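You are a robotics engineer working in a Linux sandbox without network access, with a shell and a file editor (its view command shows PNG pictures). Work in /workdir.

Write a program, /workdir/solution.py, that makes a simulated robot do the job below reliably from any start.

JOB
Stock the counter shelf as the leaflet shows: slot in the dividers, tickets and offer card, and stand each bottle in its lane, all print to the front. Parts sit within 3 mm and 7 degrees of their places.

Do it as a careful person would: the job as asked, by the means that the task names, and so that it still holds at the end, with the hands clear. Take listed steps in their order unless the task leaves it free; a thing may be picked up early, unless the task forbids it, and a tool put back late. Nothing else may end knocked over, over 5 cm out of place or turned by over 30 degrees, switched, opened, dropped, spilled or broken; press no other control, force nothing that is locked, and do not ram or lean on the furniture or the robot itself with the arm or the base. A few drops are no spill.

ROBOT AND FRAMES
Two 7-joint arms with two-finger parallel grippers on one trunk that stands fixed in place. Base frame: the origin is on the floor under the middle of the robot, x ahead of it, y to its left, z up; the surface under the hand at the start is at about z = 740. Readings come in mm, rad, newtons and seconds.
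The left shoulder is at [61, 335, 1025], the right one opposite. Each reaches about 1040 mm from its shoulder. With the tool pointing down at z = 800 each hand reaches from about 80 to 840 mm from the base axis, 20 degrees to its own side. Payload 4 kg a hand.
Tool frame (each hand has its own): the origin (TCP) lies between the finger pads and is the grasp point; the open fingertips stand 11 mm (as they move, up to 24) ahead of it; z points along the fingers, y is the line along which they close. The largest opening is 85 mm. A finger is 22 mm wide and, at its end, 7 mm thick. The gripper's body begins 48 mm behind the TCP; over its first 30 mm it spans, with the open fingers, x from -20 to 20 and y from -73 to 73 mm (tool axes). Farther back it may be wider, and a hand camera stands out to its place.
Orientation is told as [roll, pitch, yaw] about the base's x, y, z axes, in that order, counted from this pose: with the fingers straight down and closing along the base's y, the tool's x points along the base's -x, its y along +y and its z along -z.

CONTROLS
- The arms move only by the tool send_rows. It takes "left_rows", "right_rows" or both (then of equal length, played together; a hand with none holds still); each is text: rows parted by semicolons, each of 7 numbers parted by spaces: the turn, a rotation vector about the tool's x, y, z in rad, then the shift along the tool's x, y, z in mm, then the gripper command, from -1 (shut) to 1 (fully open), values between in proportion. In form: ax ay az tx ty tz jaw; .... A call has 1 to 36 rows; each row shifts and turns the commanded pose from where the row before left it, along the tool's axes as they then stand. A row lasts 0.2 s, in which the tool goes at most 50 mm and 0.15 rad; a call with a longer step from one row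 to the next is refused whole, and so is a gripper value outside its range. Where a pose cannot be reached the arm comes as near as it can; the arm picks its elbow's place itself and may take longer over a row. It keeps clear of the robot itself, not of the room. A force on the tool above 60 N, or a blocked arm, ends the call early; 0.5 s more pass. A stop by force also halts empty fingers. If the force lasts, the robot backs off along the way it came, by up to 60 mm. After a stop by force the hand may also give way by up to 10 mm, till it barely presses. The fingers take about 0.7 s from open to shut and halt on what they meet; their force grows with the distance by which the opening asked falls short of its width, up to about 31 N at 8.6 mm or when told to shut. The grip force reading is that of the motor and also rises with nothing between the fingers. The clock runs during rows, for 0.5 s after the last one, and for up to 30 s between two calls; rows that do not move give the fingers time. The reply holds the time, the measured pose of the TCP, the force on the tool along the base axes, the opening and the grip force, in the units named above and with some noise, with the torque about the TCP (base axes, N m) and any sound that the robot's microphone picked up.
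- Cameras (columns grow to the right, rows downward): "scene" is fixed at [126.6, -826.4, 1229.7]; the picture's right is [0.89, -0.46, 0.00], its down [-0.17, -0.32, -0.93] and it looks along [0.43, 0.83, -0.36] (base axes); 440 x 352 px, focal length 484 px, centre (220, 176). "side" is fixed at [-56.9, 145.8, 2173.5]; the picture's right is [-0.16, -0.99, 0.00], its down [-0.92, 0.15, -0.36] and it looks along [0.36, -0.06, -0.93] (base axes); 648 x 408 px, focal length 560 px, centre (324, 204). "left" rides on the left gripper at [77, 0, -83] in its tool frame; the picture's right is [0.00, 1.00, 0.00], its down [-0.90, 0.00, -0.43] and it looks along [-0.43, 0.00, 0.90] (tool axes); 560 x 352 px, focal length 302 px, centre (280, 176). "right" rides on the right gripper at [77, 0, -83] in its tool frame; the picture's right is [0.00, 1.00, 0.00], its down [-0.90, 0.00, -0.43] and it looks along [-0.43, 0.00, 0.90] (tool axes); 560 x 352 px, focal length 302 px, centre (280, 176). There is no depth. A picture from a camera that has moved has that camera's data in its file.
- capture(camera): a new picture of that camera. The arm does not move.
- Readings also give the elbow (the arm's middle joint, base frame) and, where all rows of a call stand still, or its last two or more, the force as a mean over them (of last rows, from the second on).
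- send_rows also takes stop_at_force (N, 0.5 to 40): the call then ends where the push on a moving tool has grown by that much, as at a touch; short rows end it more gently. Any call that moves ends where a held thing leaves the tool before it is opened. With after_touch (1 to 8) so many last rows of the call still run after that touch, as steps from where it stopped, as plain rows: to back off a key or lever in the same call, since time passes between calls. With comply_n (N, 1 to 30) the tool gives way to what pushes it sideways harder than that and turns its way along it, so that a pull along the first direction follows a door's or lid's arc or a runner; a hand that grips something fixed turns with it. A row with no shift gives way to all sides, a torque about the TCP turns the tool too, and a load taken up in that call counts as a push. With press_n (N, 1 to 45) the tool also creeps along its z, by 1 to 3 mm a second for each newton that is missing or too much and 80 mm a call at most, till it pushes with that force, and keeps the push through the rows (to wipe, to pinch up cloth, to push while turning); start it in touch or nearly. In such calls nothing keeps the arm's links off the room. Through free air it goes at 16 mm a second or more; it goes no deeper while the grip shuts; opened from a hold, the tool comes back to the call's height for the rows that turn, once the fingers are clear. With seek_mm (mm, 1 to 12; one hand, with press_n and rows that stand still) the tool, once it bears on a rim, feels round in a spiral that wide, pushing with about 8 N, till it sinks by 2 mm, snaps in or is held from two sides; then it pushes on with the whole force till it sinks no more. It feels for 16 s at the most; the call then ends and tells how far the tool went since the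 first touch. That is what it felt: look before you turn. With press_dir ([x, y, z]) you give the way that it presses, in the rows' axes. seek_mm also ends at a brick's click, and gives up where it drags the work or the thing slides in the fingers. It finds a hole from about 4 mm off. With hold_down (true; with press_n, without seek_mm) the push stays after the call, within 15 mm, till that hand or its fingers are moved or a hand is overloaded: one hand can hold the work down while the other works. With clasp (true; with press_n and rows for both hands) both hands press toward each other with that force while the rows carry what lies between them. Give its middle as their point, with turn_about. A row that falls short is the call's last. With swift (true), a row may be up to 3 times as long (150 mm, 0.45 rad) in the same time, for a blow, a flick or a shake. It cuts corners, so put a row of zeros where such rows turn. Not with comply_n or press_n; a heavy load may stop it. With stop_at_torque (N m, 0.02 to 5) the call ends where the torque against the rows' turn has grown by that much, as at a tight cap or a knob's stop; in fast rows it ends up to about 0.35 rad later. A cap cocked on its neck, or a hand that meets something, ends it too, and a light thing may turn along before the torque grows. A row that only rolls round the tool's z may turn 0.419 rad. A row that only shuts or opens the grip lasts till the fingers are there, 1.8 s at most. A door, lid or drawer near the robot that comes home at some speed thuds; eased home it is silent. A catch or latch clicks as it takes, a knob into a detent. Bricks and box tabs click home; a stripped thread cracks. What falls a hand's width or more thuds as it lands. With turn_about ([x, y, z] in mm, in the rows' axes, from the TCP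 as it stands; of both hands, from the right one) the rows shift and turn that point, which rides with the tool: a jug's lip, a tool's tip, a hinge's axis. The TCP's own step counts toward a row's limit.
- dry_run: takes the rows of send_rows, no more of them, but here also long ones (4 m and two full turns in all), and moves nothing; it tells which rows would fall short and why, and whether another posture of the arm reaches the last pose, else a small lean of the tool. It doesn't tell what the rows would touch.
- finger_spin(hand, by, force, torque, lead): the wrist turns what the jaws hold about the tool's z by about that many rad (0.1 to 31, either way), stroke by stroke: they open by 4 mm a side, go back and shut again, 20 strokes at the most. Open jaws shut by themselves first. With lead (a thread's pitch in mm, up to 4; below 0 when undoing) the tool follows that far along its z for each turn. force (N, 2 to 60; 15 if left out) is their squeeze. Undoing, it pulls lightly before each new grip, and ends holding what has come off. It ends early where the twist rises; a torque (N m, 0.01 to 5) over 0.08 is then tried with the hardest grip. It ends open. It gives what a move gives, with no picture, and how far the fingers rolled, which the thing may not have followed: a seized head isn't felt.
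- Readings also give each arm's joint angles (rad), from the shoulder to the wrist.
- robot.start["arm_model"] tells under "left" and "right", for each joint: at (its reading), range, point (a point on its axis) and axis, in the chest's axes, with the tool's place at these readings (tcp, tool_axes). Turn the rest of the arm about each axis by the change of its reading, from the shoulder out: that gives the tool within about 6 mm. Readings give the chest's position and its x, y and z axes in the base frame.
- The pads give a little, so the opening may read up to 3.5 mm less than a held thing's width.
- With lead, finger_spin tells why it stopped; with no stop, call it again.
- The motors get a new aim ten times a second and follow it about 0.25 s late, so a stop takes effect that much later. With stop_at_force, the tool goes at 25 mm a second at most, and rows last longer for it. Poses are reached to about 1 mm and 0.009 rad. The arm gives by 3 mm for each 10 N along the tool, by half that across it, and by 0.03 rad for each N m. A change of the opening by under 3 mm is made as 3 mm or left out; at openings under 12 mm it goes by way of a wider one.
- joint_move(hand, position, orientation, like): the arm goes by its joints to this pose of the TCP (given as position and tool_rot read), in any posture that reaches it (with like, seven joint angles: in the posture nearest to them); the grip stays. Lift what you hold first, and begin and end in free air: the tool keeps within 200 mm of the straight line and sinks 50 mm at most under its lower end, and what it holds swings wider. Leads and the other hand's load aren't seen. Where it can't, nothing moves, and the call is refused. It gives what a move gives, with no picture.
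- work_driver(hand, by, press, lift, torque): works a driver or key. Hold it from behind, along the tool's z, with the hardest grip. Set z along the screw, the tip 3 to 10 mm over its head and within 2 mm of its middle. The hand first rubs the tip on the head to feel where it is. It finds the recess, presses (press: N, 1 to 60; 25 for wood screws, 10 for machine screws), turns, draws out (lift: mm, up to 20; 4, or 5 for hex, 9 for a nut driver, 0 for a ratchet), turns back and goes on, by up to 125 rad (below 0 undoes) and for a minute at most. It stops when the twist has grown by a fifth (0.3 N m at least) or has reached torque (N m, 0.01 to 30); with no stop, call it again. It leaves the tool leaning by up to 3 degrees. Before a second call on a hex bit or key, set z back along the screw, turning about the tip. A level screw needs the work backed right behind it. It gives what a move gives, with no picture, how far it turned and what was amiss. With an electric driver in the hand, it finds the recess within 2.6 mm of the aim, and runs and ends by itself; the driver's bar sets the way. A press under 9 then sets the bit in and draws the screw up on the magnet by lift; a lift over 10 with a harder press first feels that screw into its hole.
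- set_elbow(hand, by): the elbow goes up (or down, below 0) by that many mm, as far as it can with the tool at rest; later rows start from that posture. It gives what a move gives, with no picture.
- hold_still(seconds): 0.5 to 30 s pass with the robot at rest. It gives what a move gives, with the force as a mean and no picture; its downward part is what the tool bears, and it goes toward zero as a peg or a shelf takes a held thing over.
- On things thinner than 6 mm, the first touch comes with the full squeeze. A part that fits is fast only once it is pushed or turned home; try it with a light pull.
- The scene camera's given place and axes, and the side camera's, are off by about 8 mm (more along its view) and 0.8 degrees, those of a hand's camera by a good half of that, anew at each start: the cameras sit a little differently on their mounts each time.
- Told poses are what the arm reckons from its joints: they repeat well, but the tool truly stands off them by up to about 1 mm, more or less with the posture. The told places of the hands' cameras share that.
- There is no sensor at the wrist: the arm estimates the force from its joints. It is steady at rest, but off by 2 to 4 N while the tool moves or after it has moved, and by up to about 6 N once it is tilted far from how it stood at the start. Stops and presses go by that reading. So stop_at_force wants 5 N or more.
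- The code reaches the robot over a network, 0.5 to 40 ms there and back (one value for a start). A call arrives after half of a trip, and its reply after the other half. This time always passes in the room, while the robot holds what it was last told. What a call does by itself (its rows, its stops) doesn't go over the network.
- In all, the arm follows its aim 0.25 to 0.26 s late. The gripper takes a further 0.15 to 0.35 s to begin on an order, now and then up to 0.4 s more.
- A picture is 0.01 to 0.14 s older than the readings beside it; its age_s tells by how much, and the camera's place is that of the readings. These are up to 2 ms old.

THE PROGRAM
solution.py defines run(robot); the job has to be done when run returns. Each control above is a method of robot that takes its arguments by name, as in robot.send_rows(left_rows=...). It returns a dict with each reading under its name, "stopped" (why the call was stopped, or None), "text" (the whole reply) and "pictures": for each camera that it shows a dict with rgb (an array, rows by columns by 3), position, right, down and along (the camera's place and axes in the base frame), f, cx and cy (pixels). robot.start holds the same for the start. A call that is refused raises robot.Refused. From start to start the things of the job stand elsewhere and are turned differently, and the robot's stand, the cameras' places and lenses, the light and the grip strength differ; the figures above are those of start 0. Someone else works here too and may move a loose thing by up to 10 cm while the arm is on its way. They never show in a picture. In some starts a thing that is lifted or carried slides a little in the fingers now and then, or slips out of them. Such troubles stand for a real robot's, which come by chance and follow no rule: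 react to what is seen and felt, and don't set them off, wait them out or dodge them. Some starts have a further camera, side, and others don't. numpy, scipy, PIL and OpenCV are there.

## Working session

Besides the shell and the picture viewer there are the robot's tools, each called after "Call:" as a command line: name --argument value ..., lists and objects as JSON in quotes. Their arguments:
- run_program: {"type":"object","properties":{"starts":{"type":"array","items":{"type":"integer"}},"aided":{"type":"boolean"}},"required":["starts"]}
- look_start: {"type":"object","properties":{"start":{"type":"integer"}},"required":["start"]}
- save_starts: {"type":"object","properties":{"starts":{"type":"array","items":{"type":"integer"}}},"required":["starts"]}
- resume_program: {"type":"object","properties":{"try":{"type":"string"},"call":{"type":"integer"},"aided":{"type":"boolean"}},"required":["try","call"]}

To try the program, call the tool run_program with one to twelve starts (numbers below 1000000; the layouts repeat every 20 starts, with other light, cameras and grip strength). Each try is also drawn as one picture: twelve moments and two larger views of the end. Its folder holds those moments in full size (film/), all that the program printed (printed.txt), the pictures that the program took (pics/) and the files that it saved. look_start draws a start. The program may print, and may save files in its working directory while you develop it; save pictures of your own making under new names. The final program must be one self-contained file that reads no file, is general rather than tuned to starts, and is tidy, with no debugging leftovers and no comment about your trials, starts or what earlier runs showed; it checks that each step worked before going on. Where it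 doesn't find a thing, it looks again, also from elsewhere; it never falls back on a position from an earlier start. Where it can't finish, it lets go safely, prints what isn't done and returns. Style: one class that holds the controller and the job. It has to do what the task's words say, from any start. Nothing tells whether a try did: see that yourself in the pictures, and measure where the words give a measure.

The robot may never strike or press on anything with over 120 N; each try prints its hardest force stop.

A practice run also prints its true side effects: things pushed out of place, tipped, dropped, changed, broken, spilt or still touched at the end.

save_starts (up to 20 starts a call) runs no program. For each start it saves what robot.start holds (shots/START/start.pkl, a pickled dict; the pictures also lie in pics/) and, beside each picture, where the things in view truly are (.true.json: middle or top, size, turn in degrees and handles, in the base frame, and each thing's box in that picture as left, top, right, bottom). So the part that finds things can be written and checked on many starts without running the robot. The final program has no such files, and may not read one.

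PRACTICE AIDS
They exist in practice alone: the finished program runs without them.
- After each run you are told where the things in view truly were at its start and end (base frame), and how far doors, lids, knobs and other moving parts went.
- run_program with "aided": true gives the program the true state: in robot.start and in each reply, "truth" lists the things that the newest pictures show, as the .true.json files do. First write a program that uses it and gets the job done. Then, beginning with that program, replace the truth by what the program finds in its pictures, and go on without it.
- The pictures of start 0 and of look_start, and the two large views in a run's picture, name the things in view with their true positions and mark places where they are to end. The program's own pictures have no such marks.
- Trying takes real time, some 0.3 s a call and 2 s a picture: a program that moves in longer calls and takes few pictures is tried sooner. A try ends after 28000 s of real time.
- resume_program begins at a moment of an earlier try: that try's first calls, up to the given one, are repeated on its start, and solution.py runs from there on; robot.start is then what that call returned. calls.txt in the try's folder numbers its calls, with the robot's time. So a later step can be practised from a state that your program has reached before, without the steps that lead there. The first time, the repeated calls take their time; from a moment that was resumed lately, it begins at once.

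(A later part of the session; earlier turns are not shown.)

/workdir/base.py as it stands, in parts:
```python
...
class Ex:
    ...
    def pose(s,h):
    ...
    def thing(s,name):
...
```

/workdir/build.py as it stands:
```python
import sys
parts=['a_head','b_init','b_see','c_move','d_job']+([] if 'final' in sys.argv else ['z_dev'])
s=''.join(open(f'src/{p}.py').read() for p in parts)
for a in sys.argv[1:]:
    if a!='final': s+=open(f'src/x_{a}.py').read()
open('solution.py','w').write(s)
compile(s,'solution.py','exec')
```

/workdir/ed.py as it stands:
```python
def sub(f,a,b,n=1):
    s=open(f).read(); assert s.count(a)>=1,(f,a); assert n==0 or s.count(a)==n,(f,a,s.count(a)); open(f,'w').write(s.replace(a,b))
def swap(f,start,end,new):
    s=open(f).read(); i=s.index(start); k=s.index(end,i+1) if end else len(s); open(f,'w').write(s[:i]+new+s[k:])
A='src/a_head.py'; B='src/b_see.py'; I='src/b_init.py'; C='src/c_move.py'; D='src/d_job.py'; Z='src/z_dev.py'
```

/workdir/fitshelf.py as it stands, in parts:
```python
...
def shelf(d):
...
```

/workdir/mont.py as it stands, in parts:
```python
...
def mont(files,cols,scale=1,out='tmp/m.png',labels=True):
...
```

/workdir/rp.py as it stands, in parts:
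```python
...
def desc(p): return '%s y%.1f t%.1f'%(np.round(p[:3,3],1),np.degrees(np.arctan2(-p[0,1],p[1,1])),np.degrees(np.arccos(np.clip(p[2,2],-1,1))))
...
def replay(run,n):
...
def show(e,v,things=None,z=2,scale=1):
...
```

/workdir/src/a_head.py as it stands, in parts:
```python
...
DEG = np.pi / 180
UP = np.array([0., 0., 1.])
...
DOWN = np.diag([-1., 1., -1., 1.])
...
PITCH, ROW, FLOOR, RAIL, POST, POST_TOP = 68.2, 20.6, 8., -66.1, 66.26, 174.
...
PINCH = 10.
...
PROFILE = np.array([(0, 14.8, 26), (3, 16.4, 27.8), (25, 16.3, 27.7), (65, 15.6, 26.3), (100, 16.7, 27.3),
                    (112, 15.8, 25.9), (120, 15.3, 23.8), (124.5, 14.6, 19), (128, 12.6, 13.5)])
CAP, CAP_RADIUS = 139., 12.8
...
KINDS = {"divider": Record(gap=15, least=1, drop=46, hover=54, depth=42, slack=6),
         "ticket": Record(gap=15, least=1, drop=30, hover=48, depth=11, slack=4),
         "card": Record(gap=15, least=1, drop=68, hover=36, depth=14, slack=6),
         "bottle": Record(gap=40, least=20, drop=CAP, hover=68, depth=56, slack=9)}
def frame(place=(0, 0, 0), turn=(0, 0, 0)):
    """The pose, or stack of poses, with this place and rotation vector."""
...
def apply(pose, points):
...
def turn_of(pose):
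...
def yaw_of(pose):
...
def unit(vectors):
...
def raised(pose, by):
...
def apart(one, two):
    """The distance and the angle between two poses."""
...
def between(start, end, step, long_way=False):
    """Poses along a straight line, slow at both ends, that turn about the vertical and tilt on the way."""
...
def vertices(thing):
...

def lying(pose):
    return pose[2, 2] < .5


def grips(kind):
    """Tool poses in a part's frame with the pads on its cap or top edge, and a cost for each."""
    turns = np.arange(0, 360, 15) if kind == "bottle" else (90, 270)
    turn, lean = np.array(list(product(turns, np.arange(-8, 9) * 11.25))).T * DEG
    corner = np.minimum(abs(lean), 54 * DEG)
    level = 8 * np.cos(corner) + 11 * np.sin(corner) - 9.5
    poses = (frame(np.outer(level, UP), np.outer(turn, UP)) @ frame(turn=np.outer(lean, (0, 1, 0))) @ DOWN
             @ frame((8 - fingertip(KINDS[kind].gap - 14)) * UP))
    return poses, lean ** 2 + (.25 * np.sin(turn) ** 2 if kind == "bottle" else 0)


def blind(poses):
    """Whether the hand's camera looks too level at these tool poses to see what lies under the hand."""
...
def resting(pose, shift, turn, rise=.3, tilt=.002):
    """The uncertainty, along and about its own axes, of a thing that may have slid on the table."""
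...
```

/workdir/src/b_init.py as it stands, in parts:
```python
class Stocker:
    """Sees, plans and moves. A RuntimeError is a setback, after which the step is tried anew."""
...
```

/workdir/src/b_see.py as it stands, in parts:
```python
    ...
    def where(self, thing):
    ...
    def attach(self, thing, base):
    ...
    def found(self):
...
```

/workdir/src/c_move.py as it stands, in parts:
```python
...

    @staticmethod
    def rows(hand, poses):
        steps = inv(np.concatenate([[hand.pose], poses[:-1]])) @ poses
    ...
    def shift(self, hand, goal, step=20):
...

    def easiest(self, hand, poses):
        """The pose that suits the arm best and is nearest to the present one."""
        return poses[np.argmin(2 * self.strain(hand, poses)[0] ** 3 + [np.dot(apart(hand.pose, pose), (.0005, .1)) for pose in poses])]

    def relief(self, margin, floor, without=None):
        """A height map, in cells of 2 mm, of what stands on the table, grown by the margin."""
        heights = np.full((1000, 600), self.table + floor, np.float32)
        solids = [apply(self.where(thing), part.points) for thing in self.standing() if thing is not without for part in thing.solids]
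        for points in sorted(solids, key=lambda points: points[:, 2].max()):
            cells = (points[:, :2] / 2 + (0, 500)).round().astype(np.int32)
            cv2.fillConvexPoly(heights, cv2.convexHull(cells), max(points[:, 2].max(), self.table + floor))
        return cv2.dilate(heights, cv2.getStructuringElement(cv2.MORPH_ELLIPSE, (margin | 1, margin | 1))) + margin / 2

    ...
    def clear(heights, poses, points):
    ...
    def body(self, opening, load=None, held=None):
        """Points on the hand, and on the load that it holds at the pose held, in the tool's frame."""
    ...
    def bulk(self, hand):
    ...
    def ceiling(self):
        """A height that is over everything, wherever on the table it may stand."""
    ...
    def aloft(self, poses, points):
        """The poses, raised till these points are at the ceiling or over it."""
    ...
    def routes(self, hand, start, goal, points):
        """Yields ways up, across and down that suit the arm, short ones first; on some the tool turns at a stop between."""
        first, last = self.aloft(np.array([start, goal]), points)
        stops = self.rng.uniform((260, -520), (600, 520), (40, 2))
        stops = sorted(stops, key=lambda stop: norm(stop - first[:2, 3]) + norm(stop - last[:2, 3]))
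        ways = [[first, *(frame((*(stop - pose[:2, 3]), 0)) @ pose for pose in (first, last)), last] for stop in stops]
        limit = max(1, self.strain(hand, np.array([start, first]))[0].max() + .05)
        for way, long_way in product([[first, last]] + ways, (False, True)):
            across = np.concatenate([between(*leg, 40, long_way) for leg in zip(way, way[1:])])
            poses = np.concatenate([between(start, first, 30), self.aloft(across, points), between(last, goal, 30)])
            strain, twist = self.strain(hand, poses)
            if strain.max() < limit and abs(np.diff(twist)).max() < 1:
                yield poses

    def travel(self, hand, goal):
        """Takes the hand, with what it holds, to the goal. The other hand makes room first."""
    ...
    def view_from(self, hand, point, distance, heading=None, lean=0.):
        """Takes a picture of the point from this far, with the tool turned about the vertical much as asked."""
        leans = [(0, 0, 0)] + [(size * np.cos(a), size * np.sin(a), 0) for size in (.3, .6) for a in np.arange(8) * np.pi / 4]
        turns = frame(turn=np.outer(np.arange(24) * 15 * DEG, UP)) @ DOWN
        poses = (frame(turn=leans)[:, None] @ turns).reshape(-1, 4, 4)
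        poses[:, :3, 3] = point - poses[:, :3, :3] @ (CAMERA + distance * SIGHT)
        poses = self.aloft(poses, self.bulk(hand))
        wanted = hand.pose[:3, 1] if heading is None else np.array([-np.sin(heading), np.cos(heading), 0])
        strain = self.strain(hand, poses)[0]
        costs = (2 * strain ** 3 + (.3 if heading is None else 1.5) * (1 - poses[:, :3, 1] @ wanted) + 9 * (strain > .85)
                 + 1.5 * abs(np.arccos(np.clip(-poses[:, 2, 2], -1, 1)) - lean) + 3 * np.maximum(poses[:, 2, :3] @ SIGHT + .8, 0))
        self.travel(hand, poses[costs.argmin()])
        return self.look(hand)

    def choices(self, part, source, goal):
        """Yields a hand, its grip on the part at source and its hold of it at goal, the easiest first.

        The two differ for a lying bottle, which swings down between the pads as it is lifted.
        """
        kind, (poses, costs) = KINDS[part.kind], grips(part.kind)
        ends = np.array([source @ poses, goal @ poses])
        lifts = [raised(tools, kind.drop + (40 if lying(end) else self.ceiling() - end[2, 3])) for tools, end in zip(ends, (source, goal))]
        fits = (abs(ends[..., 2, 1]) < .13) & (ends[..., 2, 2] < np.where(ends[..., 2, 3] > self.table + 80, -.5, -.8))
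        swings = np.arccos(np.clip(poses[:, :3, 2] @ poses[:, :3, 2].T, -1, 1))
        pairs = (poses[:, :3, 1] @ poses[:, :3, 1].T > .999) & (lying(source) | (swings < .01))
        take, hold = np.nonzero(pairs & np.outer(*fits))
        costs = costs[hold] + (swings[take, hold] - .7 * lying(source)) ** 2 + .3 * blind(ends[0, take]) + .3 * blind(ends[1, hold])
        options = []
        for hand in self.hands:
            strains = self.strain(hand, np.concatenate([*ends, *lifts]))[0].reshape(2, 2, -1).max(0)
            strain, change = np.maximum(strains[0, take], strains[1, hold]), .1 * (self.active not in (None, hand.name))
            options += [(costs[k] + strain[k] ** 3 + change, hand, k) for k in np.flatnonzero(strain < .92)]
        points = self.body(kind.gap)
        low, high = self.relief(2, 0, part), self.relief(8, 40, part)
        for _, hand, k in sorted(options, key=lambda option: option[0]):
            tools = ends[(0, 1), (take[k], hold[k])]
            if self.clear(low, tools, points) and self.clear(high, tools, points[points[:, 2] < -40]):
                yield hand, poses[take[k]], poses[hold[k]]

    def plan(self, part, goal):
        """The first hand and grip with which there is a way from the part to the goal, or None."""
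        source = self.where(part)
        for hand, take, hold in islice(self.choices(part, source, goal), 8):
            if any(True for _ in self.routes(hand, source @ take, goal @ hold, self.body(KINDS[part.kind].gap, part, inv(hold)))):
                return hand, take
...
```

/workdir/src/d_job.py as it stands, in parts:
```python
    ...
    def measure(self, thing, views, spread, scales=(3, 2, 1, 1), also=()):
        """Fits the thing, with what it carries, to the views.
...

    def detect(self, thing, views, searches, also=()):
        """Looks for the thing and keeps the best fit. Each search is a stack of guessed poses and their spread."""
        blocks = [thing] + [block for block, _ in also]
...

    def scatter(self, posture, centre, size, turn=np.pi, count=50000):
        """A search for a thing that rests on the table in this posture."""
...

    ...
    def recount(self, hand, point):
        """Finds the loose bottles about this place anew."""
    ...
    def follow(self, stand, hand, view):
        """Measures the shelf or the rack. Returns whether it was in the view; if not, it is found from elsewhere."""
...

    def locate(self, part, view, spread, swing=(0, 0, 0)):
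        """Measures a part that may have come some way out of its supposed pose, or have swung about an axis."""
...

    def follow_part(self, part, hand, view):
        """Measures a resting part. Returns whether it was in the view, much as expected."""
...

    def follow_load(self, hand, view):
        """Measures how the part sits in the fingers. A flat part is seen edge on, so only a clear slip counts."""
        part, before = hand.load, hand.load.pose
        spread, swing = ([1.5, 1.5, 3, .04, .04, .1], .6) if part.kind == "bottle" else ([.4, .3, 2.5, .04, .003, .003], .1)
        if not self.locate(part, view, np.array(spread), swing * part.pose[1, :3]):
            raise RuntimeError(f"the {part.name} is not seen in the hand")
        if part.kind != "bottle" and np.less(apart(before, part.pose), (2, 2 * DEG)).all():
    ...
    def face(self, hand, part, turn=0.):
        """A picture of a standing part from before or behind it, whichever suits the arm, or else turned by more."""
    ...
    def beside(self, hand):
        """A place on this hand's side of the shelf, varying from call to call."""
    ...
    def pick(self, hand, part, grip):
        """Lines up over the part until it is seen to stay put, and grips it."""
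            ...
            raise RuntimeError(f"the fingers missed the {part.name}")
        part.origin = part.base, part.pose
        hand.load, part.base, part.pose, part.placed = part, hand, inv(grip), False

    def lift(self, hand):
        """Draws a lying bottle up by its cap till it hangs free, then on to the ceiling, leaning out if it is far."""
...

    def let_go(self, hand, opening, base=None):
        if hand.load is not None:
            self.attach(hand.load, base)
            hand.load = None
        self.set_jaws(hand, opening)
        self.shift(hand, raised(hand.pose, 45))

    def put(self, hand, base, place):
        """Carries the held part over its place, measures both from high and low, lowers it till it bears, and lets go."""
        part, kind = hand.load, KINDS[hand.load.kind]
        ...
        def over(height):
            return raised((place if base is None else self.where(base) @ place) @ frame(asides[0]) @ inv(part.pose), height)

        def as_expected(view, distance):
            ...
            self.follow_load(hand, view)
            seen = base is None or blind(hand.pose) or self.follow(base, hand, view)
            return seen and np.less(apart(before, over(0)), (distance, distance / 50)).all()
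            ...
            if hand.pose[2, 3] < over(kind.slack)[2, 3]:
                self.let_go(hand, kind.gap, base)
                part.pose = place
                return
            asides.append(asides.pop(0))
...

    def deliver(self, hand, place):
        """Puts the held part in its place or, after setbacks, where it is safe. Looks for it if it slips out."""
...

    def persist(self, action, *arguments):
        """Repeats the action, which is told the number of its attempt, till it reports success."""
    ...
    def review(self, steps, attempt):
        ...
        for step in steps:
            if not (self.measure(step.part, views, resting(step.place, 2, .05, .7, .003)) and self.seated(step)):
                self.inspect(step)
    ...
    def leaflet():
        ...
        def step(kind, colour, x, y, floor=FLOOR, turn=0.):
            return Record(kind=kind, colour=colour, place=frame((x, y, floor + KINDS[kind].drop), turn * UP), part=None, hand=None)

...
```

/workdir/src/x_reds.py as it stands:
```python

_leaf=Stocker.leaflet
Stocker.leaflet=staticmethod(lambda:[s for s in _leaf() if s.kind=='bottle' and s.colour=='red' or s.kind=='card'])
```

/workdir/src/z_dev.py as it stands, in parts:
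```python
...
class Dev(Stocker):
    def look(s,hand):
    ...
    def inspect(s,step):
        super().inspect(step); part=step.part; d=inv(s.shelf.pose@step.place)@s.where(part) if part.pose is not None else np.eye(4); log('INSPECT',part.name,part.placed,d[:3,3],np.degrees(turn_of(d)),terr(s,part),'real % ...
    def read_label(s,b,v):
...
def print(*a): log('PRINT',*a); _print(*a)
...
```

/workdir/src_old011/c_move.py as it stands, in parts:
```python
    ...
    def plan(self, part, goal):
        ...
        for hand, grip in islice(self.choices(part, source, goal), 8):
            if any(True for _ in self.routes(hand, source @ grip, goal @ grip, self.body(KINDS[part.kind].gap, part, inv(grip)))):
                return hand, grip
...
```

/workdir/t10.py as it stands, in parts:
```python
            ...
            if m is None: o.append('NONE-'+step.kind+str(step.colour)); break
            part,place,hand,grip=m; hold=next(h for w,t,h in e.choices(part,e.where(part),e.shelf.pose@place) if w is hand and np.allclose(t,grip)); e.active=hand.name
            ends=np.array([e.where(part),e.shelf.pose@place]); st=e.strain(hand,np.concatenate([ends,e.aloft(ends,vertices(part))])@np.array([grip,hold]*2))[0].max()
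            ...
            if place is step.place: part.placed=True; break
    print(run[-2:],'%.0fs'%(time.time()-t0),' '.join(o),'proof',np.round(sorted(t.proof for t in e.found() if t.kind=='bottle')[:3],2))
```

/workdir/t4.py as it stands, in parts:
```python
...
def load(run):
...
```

View /workdir/tmp/m.png

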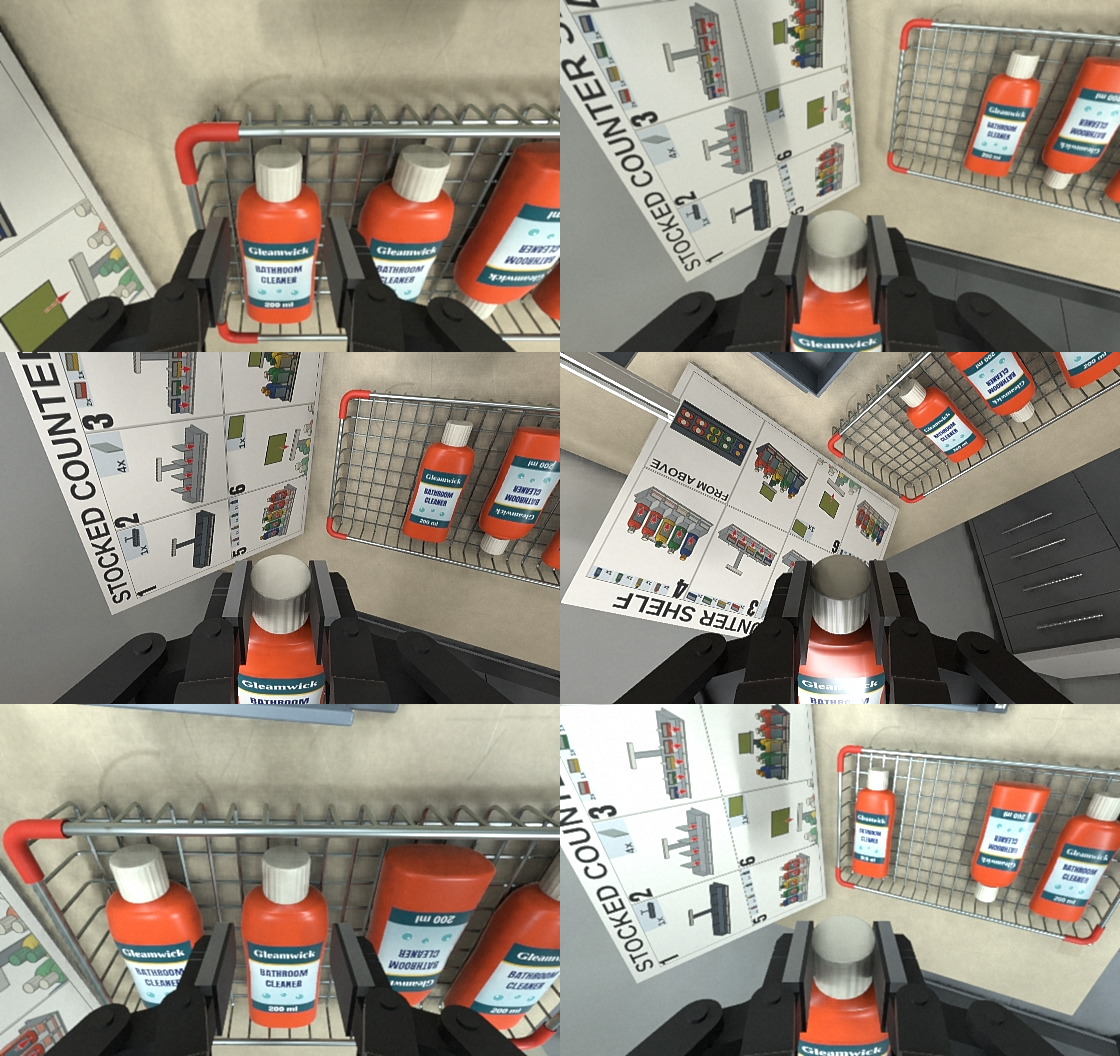

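```bash
cd /workdir && python - <<'E'
from ed import *
sub(A,'''def lying(pose):
    return pose[2, 2] < .5
''','''def lying(pose):
    return pose[2, 2] < .5


def rising(pose):
    """The poses of a lying bottle as it is raised most of the way, with its middle over one spot and its base on the ground."""
    angles = np.linspace(0, 55 * DEG, 16)
    poses = frame(turn=np.outer(angles, unit(np.cross(pose[:3, 2], UP)))) @ pose
    rise = CAP / 2 * np.sin(angles) + PROFILE[1, 1] * (np.cos(angles) - 1)
    poses[:, :3, 3] = pose[:3, 3] + CAP / 2 * (poses[:, :3, 2] - pose[:3, 2]) + np.outer(rise, UP)
    return poses
''')
sub(A,'''np.arange(-8, 9) * 11.25))).T * DEG
    corner = np.minimum(abs(lean), 54 * DEG)
    level = 8 * np.cos(corner) + 11 * np.sin(corner) - 9.5
''','''np.arange(-6, 7) * 11.25))).T * DEG
    level = 8 * np.cos(lean) + 11 * abs(np.sin(lean)) - 9.5
''')
swap(C,'    def choices(',None,'''    def choices(self, part, source, goal):
        """Yields hands and grips, the easiest first, that can take the part at source and hold it at goal."""
        kind, (poses, costs) = KINDS[part.kind], grips(part.kind)
        lifts = [raised(rising(end)[-1], 40) if lying(end) else raised(end, self.ceiling() + kind.drop - end[2, 3]) for end in (source, goal)]
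        stations = np.array([source, goal, *lifts])[:, None] @ poses
        ends = stations[:2]
        fits = ((abs(ends[..., 2, 1]) < .13) & ((ends[..., 2, 2] < -.8) | (ends[..., 2, 3] > self.table + 80))).all(0)
        fits &= (stations[..., 2, 0] > -.45).all(0) | (not lying(source))
        costs = costs + .3 * blind(ends).sum(0)
        options = []
        for hand in self.hands:
            strain = self.strain(hand, stations.reshape(-1, 4, 4))[0].reshape(4, -1).max(0)
            change = .1 * (self.active not in (None, hand.name))
            options += [(costs[k] + strain[k] ** 3 + change, hand, k) for k in np.flatnonzero(fits & (strain < .92))]
        points = self.body(kind.gap)
        low, high = self.relief(2, 0, part), self.relief(8, 40, part)
        for _, hand, k in sorted(options, key=lambda option: option[0]):
            if self.clear(low, ends[:, k], points) and self.clear(high, ends[:, k], points[points[:, 2] < -40]):
                yield hand, poses[k]

    def plan(self, part, goal):
        """A hand and a grip with which the part can be carried to the goal, or None."""
        source = self.where(part)
        start = rising(source)[-1] if lying(source) else source
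        for hand, grip in islice(self.choices(part, source, goal), 8):
            if any(True for _ in self.routes(hand, start @ grip, goal @ grip, self.body(KINDS[part.kind].gap, part, inv(grip)))):
                return hand, grip
        return None

''')
sub(C,'''        fits &= (stations[..., 2, 0] > -.45).all(0) | (not lying(source))
''','''        if lying(source):
            fits &= poses[:, 2, 0] < 0  # the bottle hangs on the camera's side of the fingers
''')
sub(C,'''        self.travel(hand, poses[costs.argmin()])
        return self.look(hand)''','''        if hand.load is not None:
            costs += 8 * np.maximum(.75 - (poses @ hand.load.pose)[:, 2, 2], 0)
        self.travel(hand, poses[costs.argmin()])
        return self.look(hand)''')
swap(C,'    def easiest(','    def relief(','')
sub(D,'part.origin = part.base, part.pose','part.origin = Record(base=part.base, pose=part.pose)')
swap(D,'    def lift(','    def let_go(','''    def stand_up(self, hand):
        """Raises a lying bottle on its base, as it could swing in the pads, and lifts it, leaning out if it is far."""
        self.move(hand, rising(self.where(hand.load))[1:] @ inv(hand.load.pose))
        self.shift(hand, raised(hand.pose, 40))
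        poses = frame(turn=np.outer((0, .2, .4), unit(np.cross(hand.pose[:3, 3] - hand.shoulder, UP)))) @ hand.pose
        poses[:, :3, 3] = hand.pose[:3, 3]
        poses = self.aloft(poses, self.bulk(hand))
        self.shift(hand, poses[np.argmin(self.strain(hand, poses)[0] ** 3 + (0, .15, .3))])
        self.follow_load(hand, self.look(hand))

''')
sub(D,'def put(self, hand, base, place):','def put(self, hand, seat):')
sub(D,'over its place, measures both','over the seat, measures both')
sub(D,'raised((place if base is None else self.where(base) @ place) @ frame','raised(self.where(seat) @ frame')
sub(D,'seen = base is None or blind(hand.pose) or self.follow(base, hand, view)','seen = seat.base is None or blind(hand.pose) or self.follow(seat.base, hand, view)')
sub(D,'''                self.let_go(hand, kind.gap, base)
                part.pose = place
''','''                self.let_go(hand, kind.gap, seat.base)
                part.pose = seat.pose
''')
swap(D,'    def deliver(','    def persist(','''    def deliver(self, hand, seat):
        """Puts the held part in the seat or, after setbacks, where it is safe. Looks for it if it slips out."""
        part = hand.load
        refuges = self.stopovers(part, self.where(part.origin), seat) if part.kind == "bottle" else [part.origin] * 2
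        for target in chain([seat] * 2, refuges):
            try:
                if lying(self.where(part)):
                    self.stand_up(hand)
                if any(who is hand and norm(turn_of(part.pose @ grip)) < 13 * DEG
                       for who, grip in self.choices(part, self.where(target), self.where(target))):
                    return self.put(hand, target)
            except RuntimeError as setback:
                print("Setback:", setback)
                if hand.load is None:
                    return self.retrieve(hand, part, (part.origin, target))
        raise RuntimeError(f"the {part.name} cannot be put down")

    def retrieve(self, hand, part, seats):
        """Takes a part that has slipped out to be in the nearest of the seats, till a picture tells more."""
        point = self.where(part)[:2, 3]
        seat = min(seats, key=lambda seat: norm(self.where(seat)[:2, 3] - point))
        part.base, part.pose = seat.base, seat.pose
        self.let_go(hand, KINDS[part.kind].gap)
        if part.kind == "bottle":
            self.attach(part, None)
            self.recount(hand, point)

    # ---------------------------------------------------------------- the job

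    def stopovers(self, part, source, goal):
        """Yields free seats, on the shelf or where the bottle comes from, from which it can be taken on to the goal."""
        heights, corners = self.relief(2, 0, part), apply(source, vertices(part))
        spots = [frame((x, lane * PITCH, FLOOR + CAP), turn * UP) for x, lane, turn in product((ROW, -ROW), range(-2, 3), (np.pi, 0))]
        seats = [Record(base=self.shelf, pose=spot) for spot in sorted(spots, key=lambda spot: (spot[0, 0] > 0, apart(spot, goal.pose)[0]))]
        seats += [Record(base=None, pose=frame((*corners[:, :2].mean(0), corners[:, 2].min() + CAP), k * 30 * DEG * UP)) for k in range(12)]
        for seat in seats:
            if (self.clear(heights, raised(self.where(seat), 60 if seat.base else 3), vertices(part))
                    and any(True for _ in self.choices(part, self.where(seat), self.where(goal)))):
                yield seat

    def moves(self, step):
        """Yields a part for the step, where to put it, and by which hand and grip. Parts near the place go first."""
        parts = [part for part in self.found() if (part.kind, part.colour) == (step.kind, step.colour) and not part.placed]
        parts.sort(key=lambda part: apart(self.where(part), self.where(step))[0])
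        for part in parts:
            for seat in chain([step], self.stopovers(part, self.where(part), step) if part.kind == "bottle" else ()):
                choice = self.plan(part, self.where(seat))
                if choice:
                    yield part, seat, *choice

    def seated(self, step):
        """Whether the step's part was last seen well within its tolerance. Its height is seen less well than the rest."""
        middle = frame((PINCH - KINDS[step.kind].drop) / 2 * UP)
        error = inv(self.where(step) @ middle) @ self.where(step.part) @ middle
        return norm(error[:3, 3] * (1, 1, .7)) < 2.2 and norm(turn_of(error)) < 4.5 * DEG

    def inspect(self, step):
        """Looks at the step's part from close by and notes whether it is placed."""
        part = step.part
        part.placed = False
        for _ in range(4):
            if part.pose is None or apart(self.where(part), self.where(step))[0] > 20:
                return
            self.attach(part, self.shelf)
            if self.follow_part(part, step.hand, self.face(step.hand, part)):
                part.placed = self.seated(step)
                return

    def advance(self, step, attempt):
        """Moves one part toward the step's place, or looks for what is lacking to do so. Returns whether it is there."""
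        if step.part is not None and step.part.placed:
            return True
        move = next(self.moves(step), None)
        if move is None:
            hand = self.hands[attempt % 2]
            self.recount(hand, self.beside(hand))
            raise RuntimeError(f"no grip takes a {step.kind} to its place")
        part, seat, hand, grip = move
        if part.kind == "bottle" and part.proof < .04 and attempt < 4:
            self.follow_part(part, hand, self.face(hand, part, attempt * np.pi))
            return False
        self.pick(hand, part, grip)
        self.deliver(hand, seat)
        step.part, step.hand = part, hand
        self.inspect(step)
        return part.placed

''')
sub(D,'resting(step.place, 2','resting(step.pose, 2')
sub(D,'''    @staticmethod
    def leaflet():''','''    def leaflet(self):''')
sub(D,'''            return Record(kind=kind, colour=colour, place=frame((x, y, floor + KINDS[kind].drop), turn * UP), part=None, hand=None)''','''            return Record(kind=kind, colour=colour, base=self.shelf, pose=frame((x, y, floor + KINDS[kind].drop), turn * UP), part=None)''')
sub(Z,'inv(s.shelf.pose@step.place)','inv(s.where(step))')
open('src/x_reds.py','w').write('''
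_leaf=Stocker.leaflet
Stocker.leaflet=lambda e:[s for s in _leaf(e) if s.kind=='bottle' and s.colour=='red' or s.kind=='card']
''')
swap('t10.py','            part,place,hand,grip=m','    print(run','''            part,seat,hand,grip=m; e.active=hand.name
            ends=np.array([e.where(part),e.where(seat)]); st=e.strain(hand,np.concatenate([ends,e.aloft(ends,vertices(part))])@grip)[0].max()
            o.append('%s%s%d%s/%d%s'%(part.kind[0] if part.kind!='bottle' else part.colour[0].upper(),hand.name[0],round(np.degrees(np.arccos(-grip[2,2]))),'b' if blind(ends[1]@grip) else '',st*10,'' if seat is step else '>' if seat.base else '>>'))
            part.base,part.pose=seat.base,seat.pose
            if seat is step: part.placed=True; break
''')
E
python - <<'E'
import sys; sys.path.insert(0,'/workdir')
import os; os.chdir('/workdir')
from rp import *
p,c=grips('bottle'); e,v=replay('011_start11',47); b=e.by['red bottle 8']; g=inv(e.where(b))@e.hand.pose; print(g)
E
python build.py reds; export OMP_NUM_THREADS=1 OPENBLAS_NUM_THREADS=1; (python t10.py 009_start2{0,1,2,3,4} > tmp/a.txt 2>&1 &  python t10.py 009_start2{5,6,7,8,9} > tmp/b.txt 2>&1; wait); cat tmp/a.txt tmp/b.txt | sed 's/proof.*//' | sed 's/ d.* t[lr][0-9/]* / /'
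```

```text
[[ -0.57  -0.     0.82 -63.32]
 [  0.     1.     0.     0.01]
 [ -0.82   0.    -0.57  14.31]
 [  0.     0.     0.     1.  ]]
20 4s Rl56b/6>> Rl56b/7>> Rl0/5 Rl11/3 Br11/3 Gr11/3 Yr11/6 Rl56b/7> Rl0/7 NONE-bottlered Br11/4 NONE-bottlegreen Yr23/6 cl11/3 
21 5s Rl56b/6 Rl56b/5>> Rl34/4 Bl34/3 Gr34/3 Yr23/6 Rl56b/8>> Rl34/4 Rl56b/5 Br45/5 Gr34/3 Yr22/3 cr34/7 
22 8s Rl56b/5>> Rl56b/7>> Rl34/4 Rl23/5 Br34/4 Gr34/3 Yr23/6 Rl56b/5 NONE-bottlered Br23/6 NONE-bottlegreen Yr22/2 cl23/6 
23 8s Rl56b/6>> Rl56b/8>> Rl34/4 Rl23/5 Br22/3 Gr23/2 Yr11/3 Rl56b/6 NONE-bottlered Br11/5 Gr11/3 Yr11/2 cr11/5 
24 9s Rl68b/7>> Rl56b/6>> Rl56b/5>> Rl23/3 Bl23/5 Gr22/4 Yr23/4 Rl68b/8>> Rl23/2 Rl11/4 Br23/7 Gr23/4 Yr11/4 cl11/5 
25 8s Rl56b/7>> Rl56b/6>> Rl34/5 Rl34/3 Br22/4 Gr23/3 Yr11/3 Rl68b/8>> Rr23/5 Rl56b/5 Br11/6 Gr11/4 Yr11/2 cr11/4 
26 8s Rl56b/6>> Rl56b/7>> Rl34/5 Rl34/4 Br34/6 Gr34/6 Yr34/8 Rl56b/9>> Rl23/6 Rl56b/4 Br23/8 NONE-bottlegreen Yr34/5> Yl11/8 cl34/7 
27 7s Rl56b/7>> Rl56b/6>> Rl23/5 Rl23/2 Bl34/3 Gr34/3 Yr11/7 Rl56b/5 NONE-bottlered Br23/6 Gr22/4 Yr11/5 cl11/5 
28 7s Rl56b/5>> Rl56b/7>> Rl34/4 Rl23/4 Br23/6 Gr23/4 Yr23/2 Rl56b/5 NONE-bottlered Br22/4 Gr23/2 Yr11/3 cr11/6 
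29 5s Rl56b/5>> Rl56b/8 Rl34/3 Bl34/4 Gr34/5 Yr34/7 Rl56b/8>> Rl34/4 Rl56b/4 Br45/7 NONE-bottlegreen Yr34/5 cr34/7 
```

```bash
cd /workdir && python - <<'E'
from ed import *
sub(C,'''        lifts = [raised(rising(end)[-1], 40) if lying(end) else raised(end, self.ceiling() + kind.drop - end[2, 3]) for end in (source, goal)]
''','''        lifts = [raised(end, kind.drop + (40 if lying(end) else self.ceiling() - end[2, 3])) for end in (source, goal)]
''')
sub(C,'''        start = rising(source)[-1] if lying(source) else source
''','')
sub(C,'self.routes(hand, start @ grip, goal @ grip','self.routes(hand, source @ grip, goal @ grip')
swap(D,'    def stand_up(','    def let_go(','''    def stand_up(self, hand):
        """Lifts a lying bottle. As its weight may swing it in the pads, it is first raised on its base as far as the arm allows."""
        arc, free = rising(self.where(hand.load)) @ inv(hand.load.pose), hand.pose[2, 3] + CAP + 40
        lifted = frame(np.outer(free - arc[:, 2, 3], UP)) @ arc
        easy = np.maximum(self.strain(hand, arc)[0], self.strain(hand, lifted)[0]) < .85
        last = int(easy[1:].cumprod().sum())
        self.move(hand, [*arc[1:last + 1], *between(arc[last], lifted[last], 12)])
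        poses = frame(turn=np.outer((0, .2, .4), unit(np.cross(hand.pose[:3, 3] - hand.shoulder, UP)))) @ hand.pose
        poses[:, :3, 3] = *hand.pose[:2, 3], self.ceiling() + CAP + 15
        self.shift(hand, poses[np.argmin(self.strain(hand, poses)[0] ** 3 + (0, .15, .3))])
        self.follow_load(hand, self.look(hand))

''')
sub(D,'''                if lying(self.where(part)):
                    self.stand_up(hand)''','''                if lying(self.where(part)) and hand.pose[2, 3] < self.table + 80:
                    self.stand_up(hand)''')
E
python build.py reds; export OMP_NUM_THREADS=1 OPENBLAS_NUM_THREADS=1; (python t10.py 009_start2{0,1,2,3,4} > tmp/a.txt 2>&1 &  python t10.py 009_start2{5,6,7,8,9} > tmp/b.txt 2>&1; wait); cat tmp/a.txt tmp/b.txt | sed 's/proof.*//' | sed 's/ d.* t[lr][0-9/]* / /'; python - <<'E'
from rp import *
e,v=replay('011_start11',53); h=e.hand; e.follow_load(h,v); print(desc(DOWN@h.load.pose))
e,v=replay('011_start11',50); h=e.hand; print(desc(DOWN@h.load.pose))
E
```

```text
20 1s Rl56b/7> Rl0/5 Rl68b/7> Rr11/8 Br11/3 Gr11/3 Yr11/6 Rr68b/3> Rl0/7 Rl56b/5>> Rl11/4 Br11/4 NONE-bottlegreen Yr23/6 cl11/3 
21 0s Rl56b/6 Rl56b/5 Bl34/3 Gr34/3 Yr23/6 Rr56b/6 Rl56b/5 Br45/5 Gr34/3 Yr22/3 cr34/7 
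22 0s Rl56b/5 Rl56b/7 Br34/4 Gr34/3 Yr23/6 Rr56b/7 Rl56b/5 Br23/6 NONE-bottlegreen Yr22/2 cl23/6 
23 1s Rl56b/6 Rl56b/8 Br22/3 Gr23/2 Yr11/3 Rr68b/8> Rr11/1 Rl56b/6 Br11/5 Gr11/3 Yr11/2 cr11/5 
24 0s Rr68b/5 Rr56b/6 Bl23/5 Gr22/4 Yr23/4 Rl68b/4 Rr68b/4 Br23/7 Gr23/4 Yr11/4 cl11/5 
25 0s Rr56b/7 Rr56b/5 Br22/4 Gr23/3 Yr11/3 Rl68b/8 Rl56b/5 Br11/6 Gr11/4 Yr11/2 cr11/4 
26 0s Rl56b/6 Rl56b/7 Br34/6 Gr34/6 Yr34/8 Rr56b/5 Rl56b/4 Br23/8 NONE-bottlegreen Yr34/5> Yl11/8 cl34/7 
27 0s Rr56b/6 Rl56b/6 Bl34/3 Gr34/3 Yr11/7 Rr68b/4 Rl56b/5 Br23/6 Gr22/4 Yr11/5 cl11/5 
28 0s Rl56b/5 Rr56b/4 Br23/6 Gr23/4 Yr23/2 Rr68b/4> Rr11/2 Rl56b/5 Br22/4 Gr23/2 Yr11/3 cr11/6 
29 0s Rl56b/5 Rl56b/8 Bl34/4 Gr34/5 Yr34/7 Rr56b/5 Rl56b/4 Br45/7 NONE-bottlegreen Yr34/5 cr34/7 Traceback (most recent call last):
  File "<stdin>", line 2, in <module>
  File "src", line 835, in follow_load
RuntimeError: the red bottle 3 is not seen in the hand
```

```bash
cd /workdir && python - <<'E'
from rp import *
e,v=replay('011_start11',53); h=e.hand; b=h.load
f=e.fit
def fit(views,things,free,scales=(3,2,1,1)):
    a=desc(DOWN@b.pose); r=f(views,things,free,scales); print(a,'->',desc(DOWN@b.pose),r); ims.append(show(e,v,[b],2)[100:,300:820]); return r
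e.fit=fit; ims=[]
s=e.search
def search(*a):
    r=s(*a); print(r[1]); return r
e.search=search
try: e.follow_load(h,v)
except RuntimeError as x: print(x)
b.pose=DOWN@frame((-9,0,-15),(0,0,0))
print(e.measure(b,[v],np.array([3,1,3,.04,.1,.1]),(4,3,2,1,1)))
mont(ims[-4:],4,1,'tmp/m.png')
E
```

```text
[ -3.4   0.  -18.9] y-0.0 t55.0 -> [ -5.9   1.  -21.2] y1.4 t54.2 (array([56.]), array([339]))
[0.2  0.2  0.2  0.19 0.19]
[ -2.9  -0.7 -25. ] y12.8 t32.4 -> [ -2.    0.6 -21.5] y11.8 t29.9 (array([60.]), array([387]))
[ -3.2   6.6 -27.9] y6.4 t49.3 -> [ -1.4   4.9 -27.1] y5.9 t49.2 (array([55.]), array([394]))
[-12.    0.5 -23.7] y-3.3 t37.4 -> [-14.6   0.2 -23. ] y-13.6 t38.9 (array([46.]), array([397]))
[-12.   -1.5 -26.6] y8.5 t27.6 -> [-10.6   0.2 -25.2] y8.3 t26.0 (array([44.]), array([414]))
[ -7.7   2.7 -24.2] y11.3 t28.1 -> [ -8.5   0.5 -27.6] y5.7 t23.8 (array([42.]), array([410]))
the red bottle 3 is not seen in the hand
[ -9.   0. -15.] y-0.0 t0.0 -> [ -2.1   0.5 -21.2] y0.4 t3.5 (array([77.]), array([319]))
0
```

View /workdir/tmp/m.png

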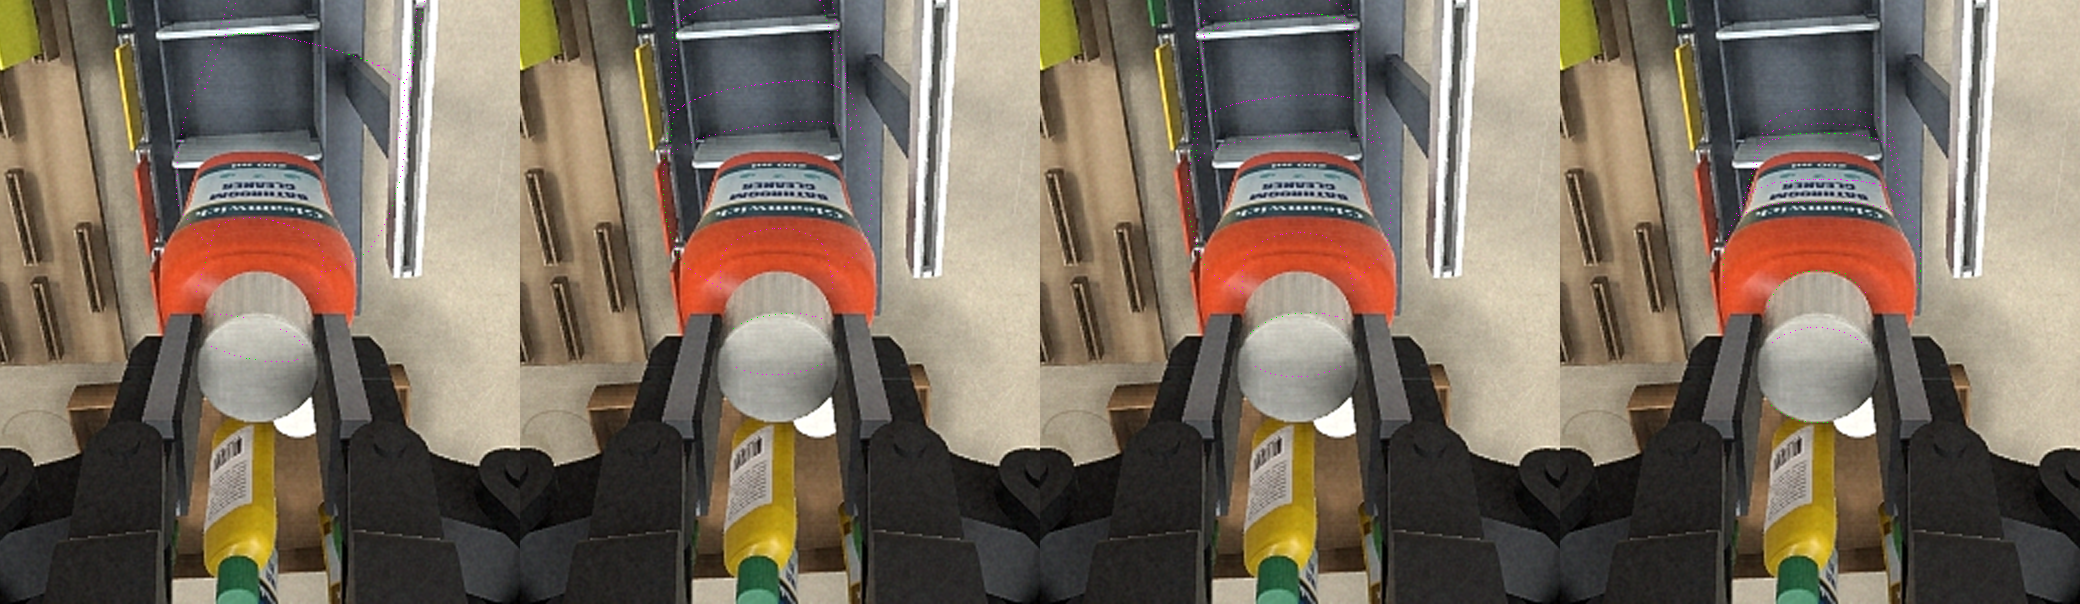

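```bash
cd /workdir && python - <<'E'
from rp import *
for run,n in (('011_start11',53),('011_start11',48)):
  e,v=replay(run,n); h=e.hand; b=h.load; p0=b.pose; t0=time.time(); res=[]
  for a in range(-16,90,8):
    b.pose=p0@frame((0,0,-9.5))@frame(turn=-np.radians(a)*p0[1,:3])@frame((0,0,9.5)); s0=desc(DOWN@b.pose)
    r=e.fit([v],[b],[(b,np.array([2.5,1.5,3,.04,.1,.1]))],(4,3,2,1,1)); res.append((r[0][0]-.4*r[1][0],a,s0,desc(DOWN@b.pose),r))
  for r in sorted(res,key=lambda r:-r[0])[:4]: print(r)
  print(time.time()-t0)
E
```

```text
(np.float64(108.0), 64, '[-12.6   0.  -15. ] y-0.0 t9.0', '[ -3.7   0.3 -19.4] y0.1 t5.0', (array([222.]), array([285])))
(np.float64(104.6), 72, '[-13.9   0.  -15.3] y-0.0 t17.0', '[ -3.7   0.3 -19.3] y0.1 t5.0', (array([219.]), array([286])))
(np.float64(23.799999999999997), 80, '[-15.2   0.  -15.8] y-0.0 t25.0', '[-15.6  -2.  -14.7] y-1.3 t18.8', (array([129.]), array([263])))
(np.float64(-25.400000000000006), 88, '[-16.3   0.  -16.4] y-0.0 t33.0', '[-17.8   0.  -16.4] y0.8 t31.4', (array([13.]), array([96])))
1.7117836475372314
(np.float64(211.79999999999998), 40, '[ -8.7   0.  -15.2] y-0.0 t15.0', '[ -4.1   0.7 -18.7] y-0.6 t28.0', (array([389.]), array([443])))
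(np.float64(211.6), 48, '[-10.    0.  -14.9] y-0.0 t7.0', '[ -4.1   0.7 -18.6] y-0.6 t28.0', (array([388.]), array([441])))
(np.float64(208.0), 32, '[ -7.4   0.  -15.6] y-0.0 t23.0', '[ -4.1   0.7 -18.7] y-0.5 t28.0', (array([386.]), array([445])))
(np.float64(203.0), 24, '[ -6.2   0.  -16.2] y-0.0 t31.0', '[ -4.    0.7 -18.6] y-0.6 t28.1', (array([379.]), array([440])))
1.8492774963378906
```

```bash
cd /workdir && python - <<'E'
from ed import *
swap(D,'    def detect(','    def scatter(','''    def best_fit(self, thing, views, candidates, also=()):
        """Measures the thing from each candidate, a pose with its spread, and keeps the best fit if there is a good one."""
        blocks = [thing] + [block for block, _ in also]
        best, before = 0, [block.pose for block in blocks]
        outcome = before
        for guess, spread in candidates:
            for block, pose in zip(blocks, before):
                block.pose = pose
            thing.pose = guess if thing.base is None else inv(self.where(thing.base)) @ guess
            surplus = self.measure(thing, views, spread + (1, 1, 1, 0, 0, 0), (4, 3, 2, 1, 1), also)
            if surplus > best:
                best, outcome = surplus, [block.pose for block in blocks]
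        for block, pose in zip(blocks, outcome):
            block.pose = pose
        return best > 0

    def detect(self, thing, views, searches, also=()):
        """Looks for the thing by its colours, then by its edges. Each search is a stack of guessed poses and their spread."""
        hits = [(score, pose, spread) for guesses, spread in searches
                for pose, score in zip(*self.search(thing, views, guesses, spread)) if score > 0]
        return self.best_fit(thing, views, [hit[1:] for hit in sorted(hits, key=lambda hit: -hit[0])[:5]], also)

''')
swap(D,'    def locate(','    def follow_part(','''    def locate(self, part, view, spread, swing=None):
        """Measures a part that may have come some way out of its supposed pose, or have swung about an axis."""
        pose, steps = self.where(part), self.rng.normal(size=(20000, 6)) * spread * 3
        swung = [] if swing is None else pose @ frame(turn=np.outer(np.arange(-6, 7) * .2, swing))
        return (self.measure(part, [view], spread)
                or self.best_fit(part, [view], [(guess, spread + (0, 0, 0, *abs(swing) * .06)) for guess in swung])
                or self.detect(part, [view], [(pose @ frame(steps[:, :3], steps[:, 3:]), spread)]))

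''')
sub(D,'''        spread, swing = ([1.5, 1.5, 3, .04, .04, .1], .6) if part.kind == "bottle" else ([.4, .3, 2.5, .04, .003, .003], .1)
        if not self.locate(part, view, np.array(spread), swing * part.pose[1, :3]):
''','''        spread, swing = ([1.5, 1.5, 3, .04, .04, .1], part.pose[1, :3]) if part.kind == "bottle" else ([.4, .3, 2.5, .04, .003, .003], None)
        if not self.locate(part, view, np.array(spread), swing):
''')
sub(C,'''        ways = [[first, *(frame((*(stop - pose[:2, 3]), 0)) @ pose for pose in (first, last)), last] for stop in stops]
''','''        ways = [[first, *(frame((*stop, pose[2, 3]), yaw_of(pose) * UP) @ DOWN if upright else frame((*(stop - pose[:2, 3]), 0)) @ pose
                          for pose in (first, last)), last] for stop, upright in product(stops, (False, True))]
''')
sub(C,'on some the tool turns at a stop between.','on some the tool turns, leaning or upright, at a stop between.')
E
python build.py reds; python - <<'E'
from rp import *
for n in (53,48):
  e,v=replay('011_start11',n); h=e.hand; e.follow_load(h,v); print(desc(DOWN@h.load.pose))
E
export OMP_NUM_THREADS=1 OPENBLAS_NUM_THREADS=1; (python t10.py 009_start2{0,1,2,3,4} > tmp/a.txt 2>&1 &  python t10.py 009_start2{5,6,7,8,9} > tmp/b.txt 2>&1; wait); cat tmp/a.txt tmp/b.txt | sed 's/proof.*//' | sed 's/ d.* t[lr][0-9/]* / /'
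```

```text
[ -3.2   0.2 -20.1] y-0.0 t4.9
[ -4.    0.7 -18.8] y-0.5 t28.1
20 1s Rl56b/7> Rl0/5 Rl68b/7> Rr11/8 Br11/3 Gr11/3 Yr11/6 Rr68b/3> Rl0/7 Rl56b/5>> Rl11/4 Br11/4 NONE-bottlegreen Yr23/6 cl11/3 
21 0s Rl56b/6 Rl56b/5 Bl34/3 Gr34/3 Yr23/6 Rr56b/6 Rl56b/5 Br45/5 Gr34/3 Yr22/3 cr34/7 
22 0s Rl56b/5 Rl56b/7 Br34/4 Gr34/3 Yr23/6 Rr56b/7 Rl56b/5 Br23/6 NONE-bottlegreen Yr22/2 cl23/6 
23 1s Rl56b/6 Rl56b/8 Br22/3 Gr23/2 Yr11/3 Rr68b/8> Rr11/1 Rl56b/6 Br11/5 Gr11/3 Yr11/2 cr11/5 
24 0s Rr68b/5 Rr56b/6 Bl23/5 Gr22/4 Yr23/4 Rl68b/4 Rr68b/4 Br23/7 Gr23/4 Yr11/4 cl11/5 
25 0s Rr56b/7 Rr56b/5 Br22/4 Gr23/3 Yr11/3 Rl68b/8 Rl56b/5 Br11/6 Gr11/4 Yr11/2 cr11/4 
26 0s Rl56b/6 Rl56b/7 Br34/6 Gr34/6 Yr34/8 Rr56b/5 Rl56b/4 Br23/8 NONE-bottlegreen Yr34/5> Yl11/8 cl34/7 
27 0s Rr56b/6 Rl56b/6 Bl34/3 Gr34/3 Yr11/7 Rr68b/4 Rl56b/5 Br23/6 Gr22/4 Yr11/5 cl11/5 
28 1s Rl56b/5 Rr56b/4 Br23/6 Gr23/4 Yr23/2 Rr68b/4> Rr11/2 Rl56b/5 Br22/4 Gr23/2 Yr11/3 cr11/6 
29 0s Rl56b/5 Rl56b/8 Bl34/4 Gr34/5 Yr34/7 Rr56b/5 Rl56b/4 Br45/7 NONE-bottlegreen Yr34/5 cr34/7 
```

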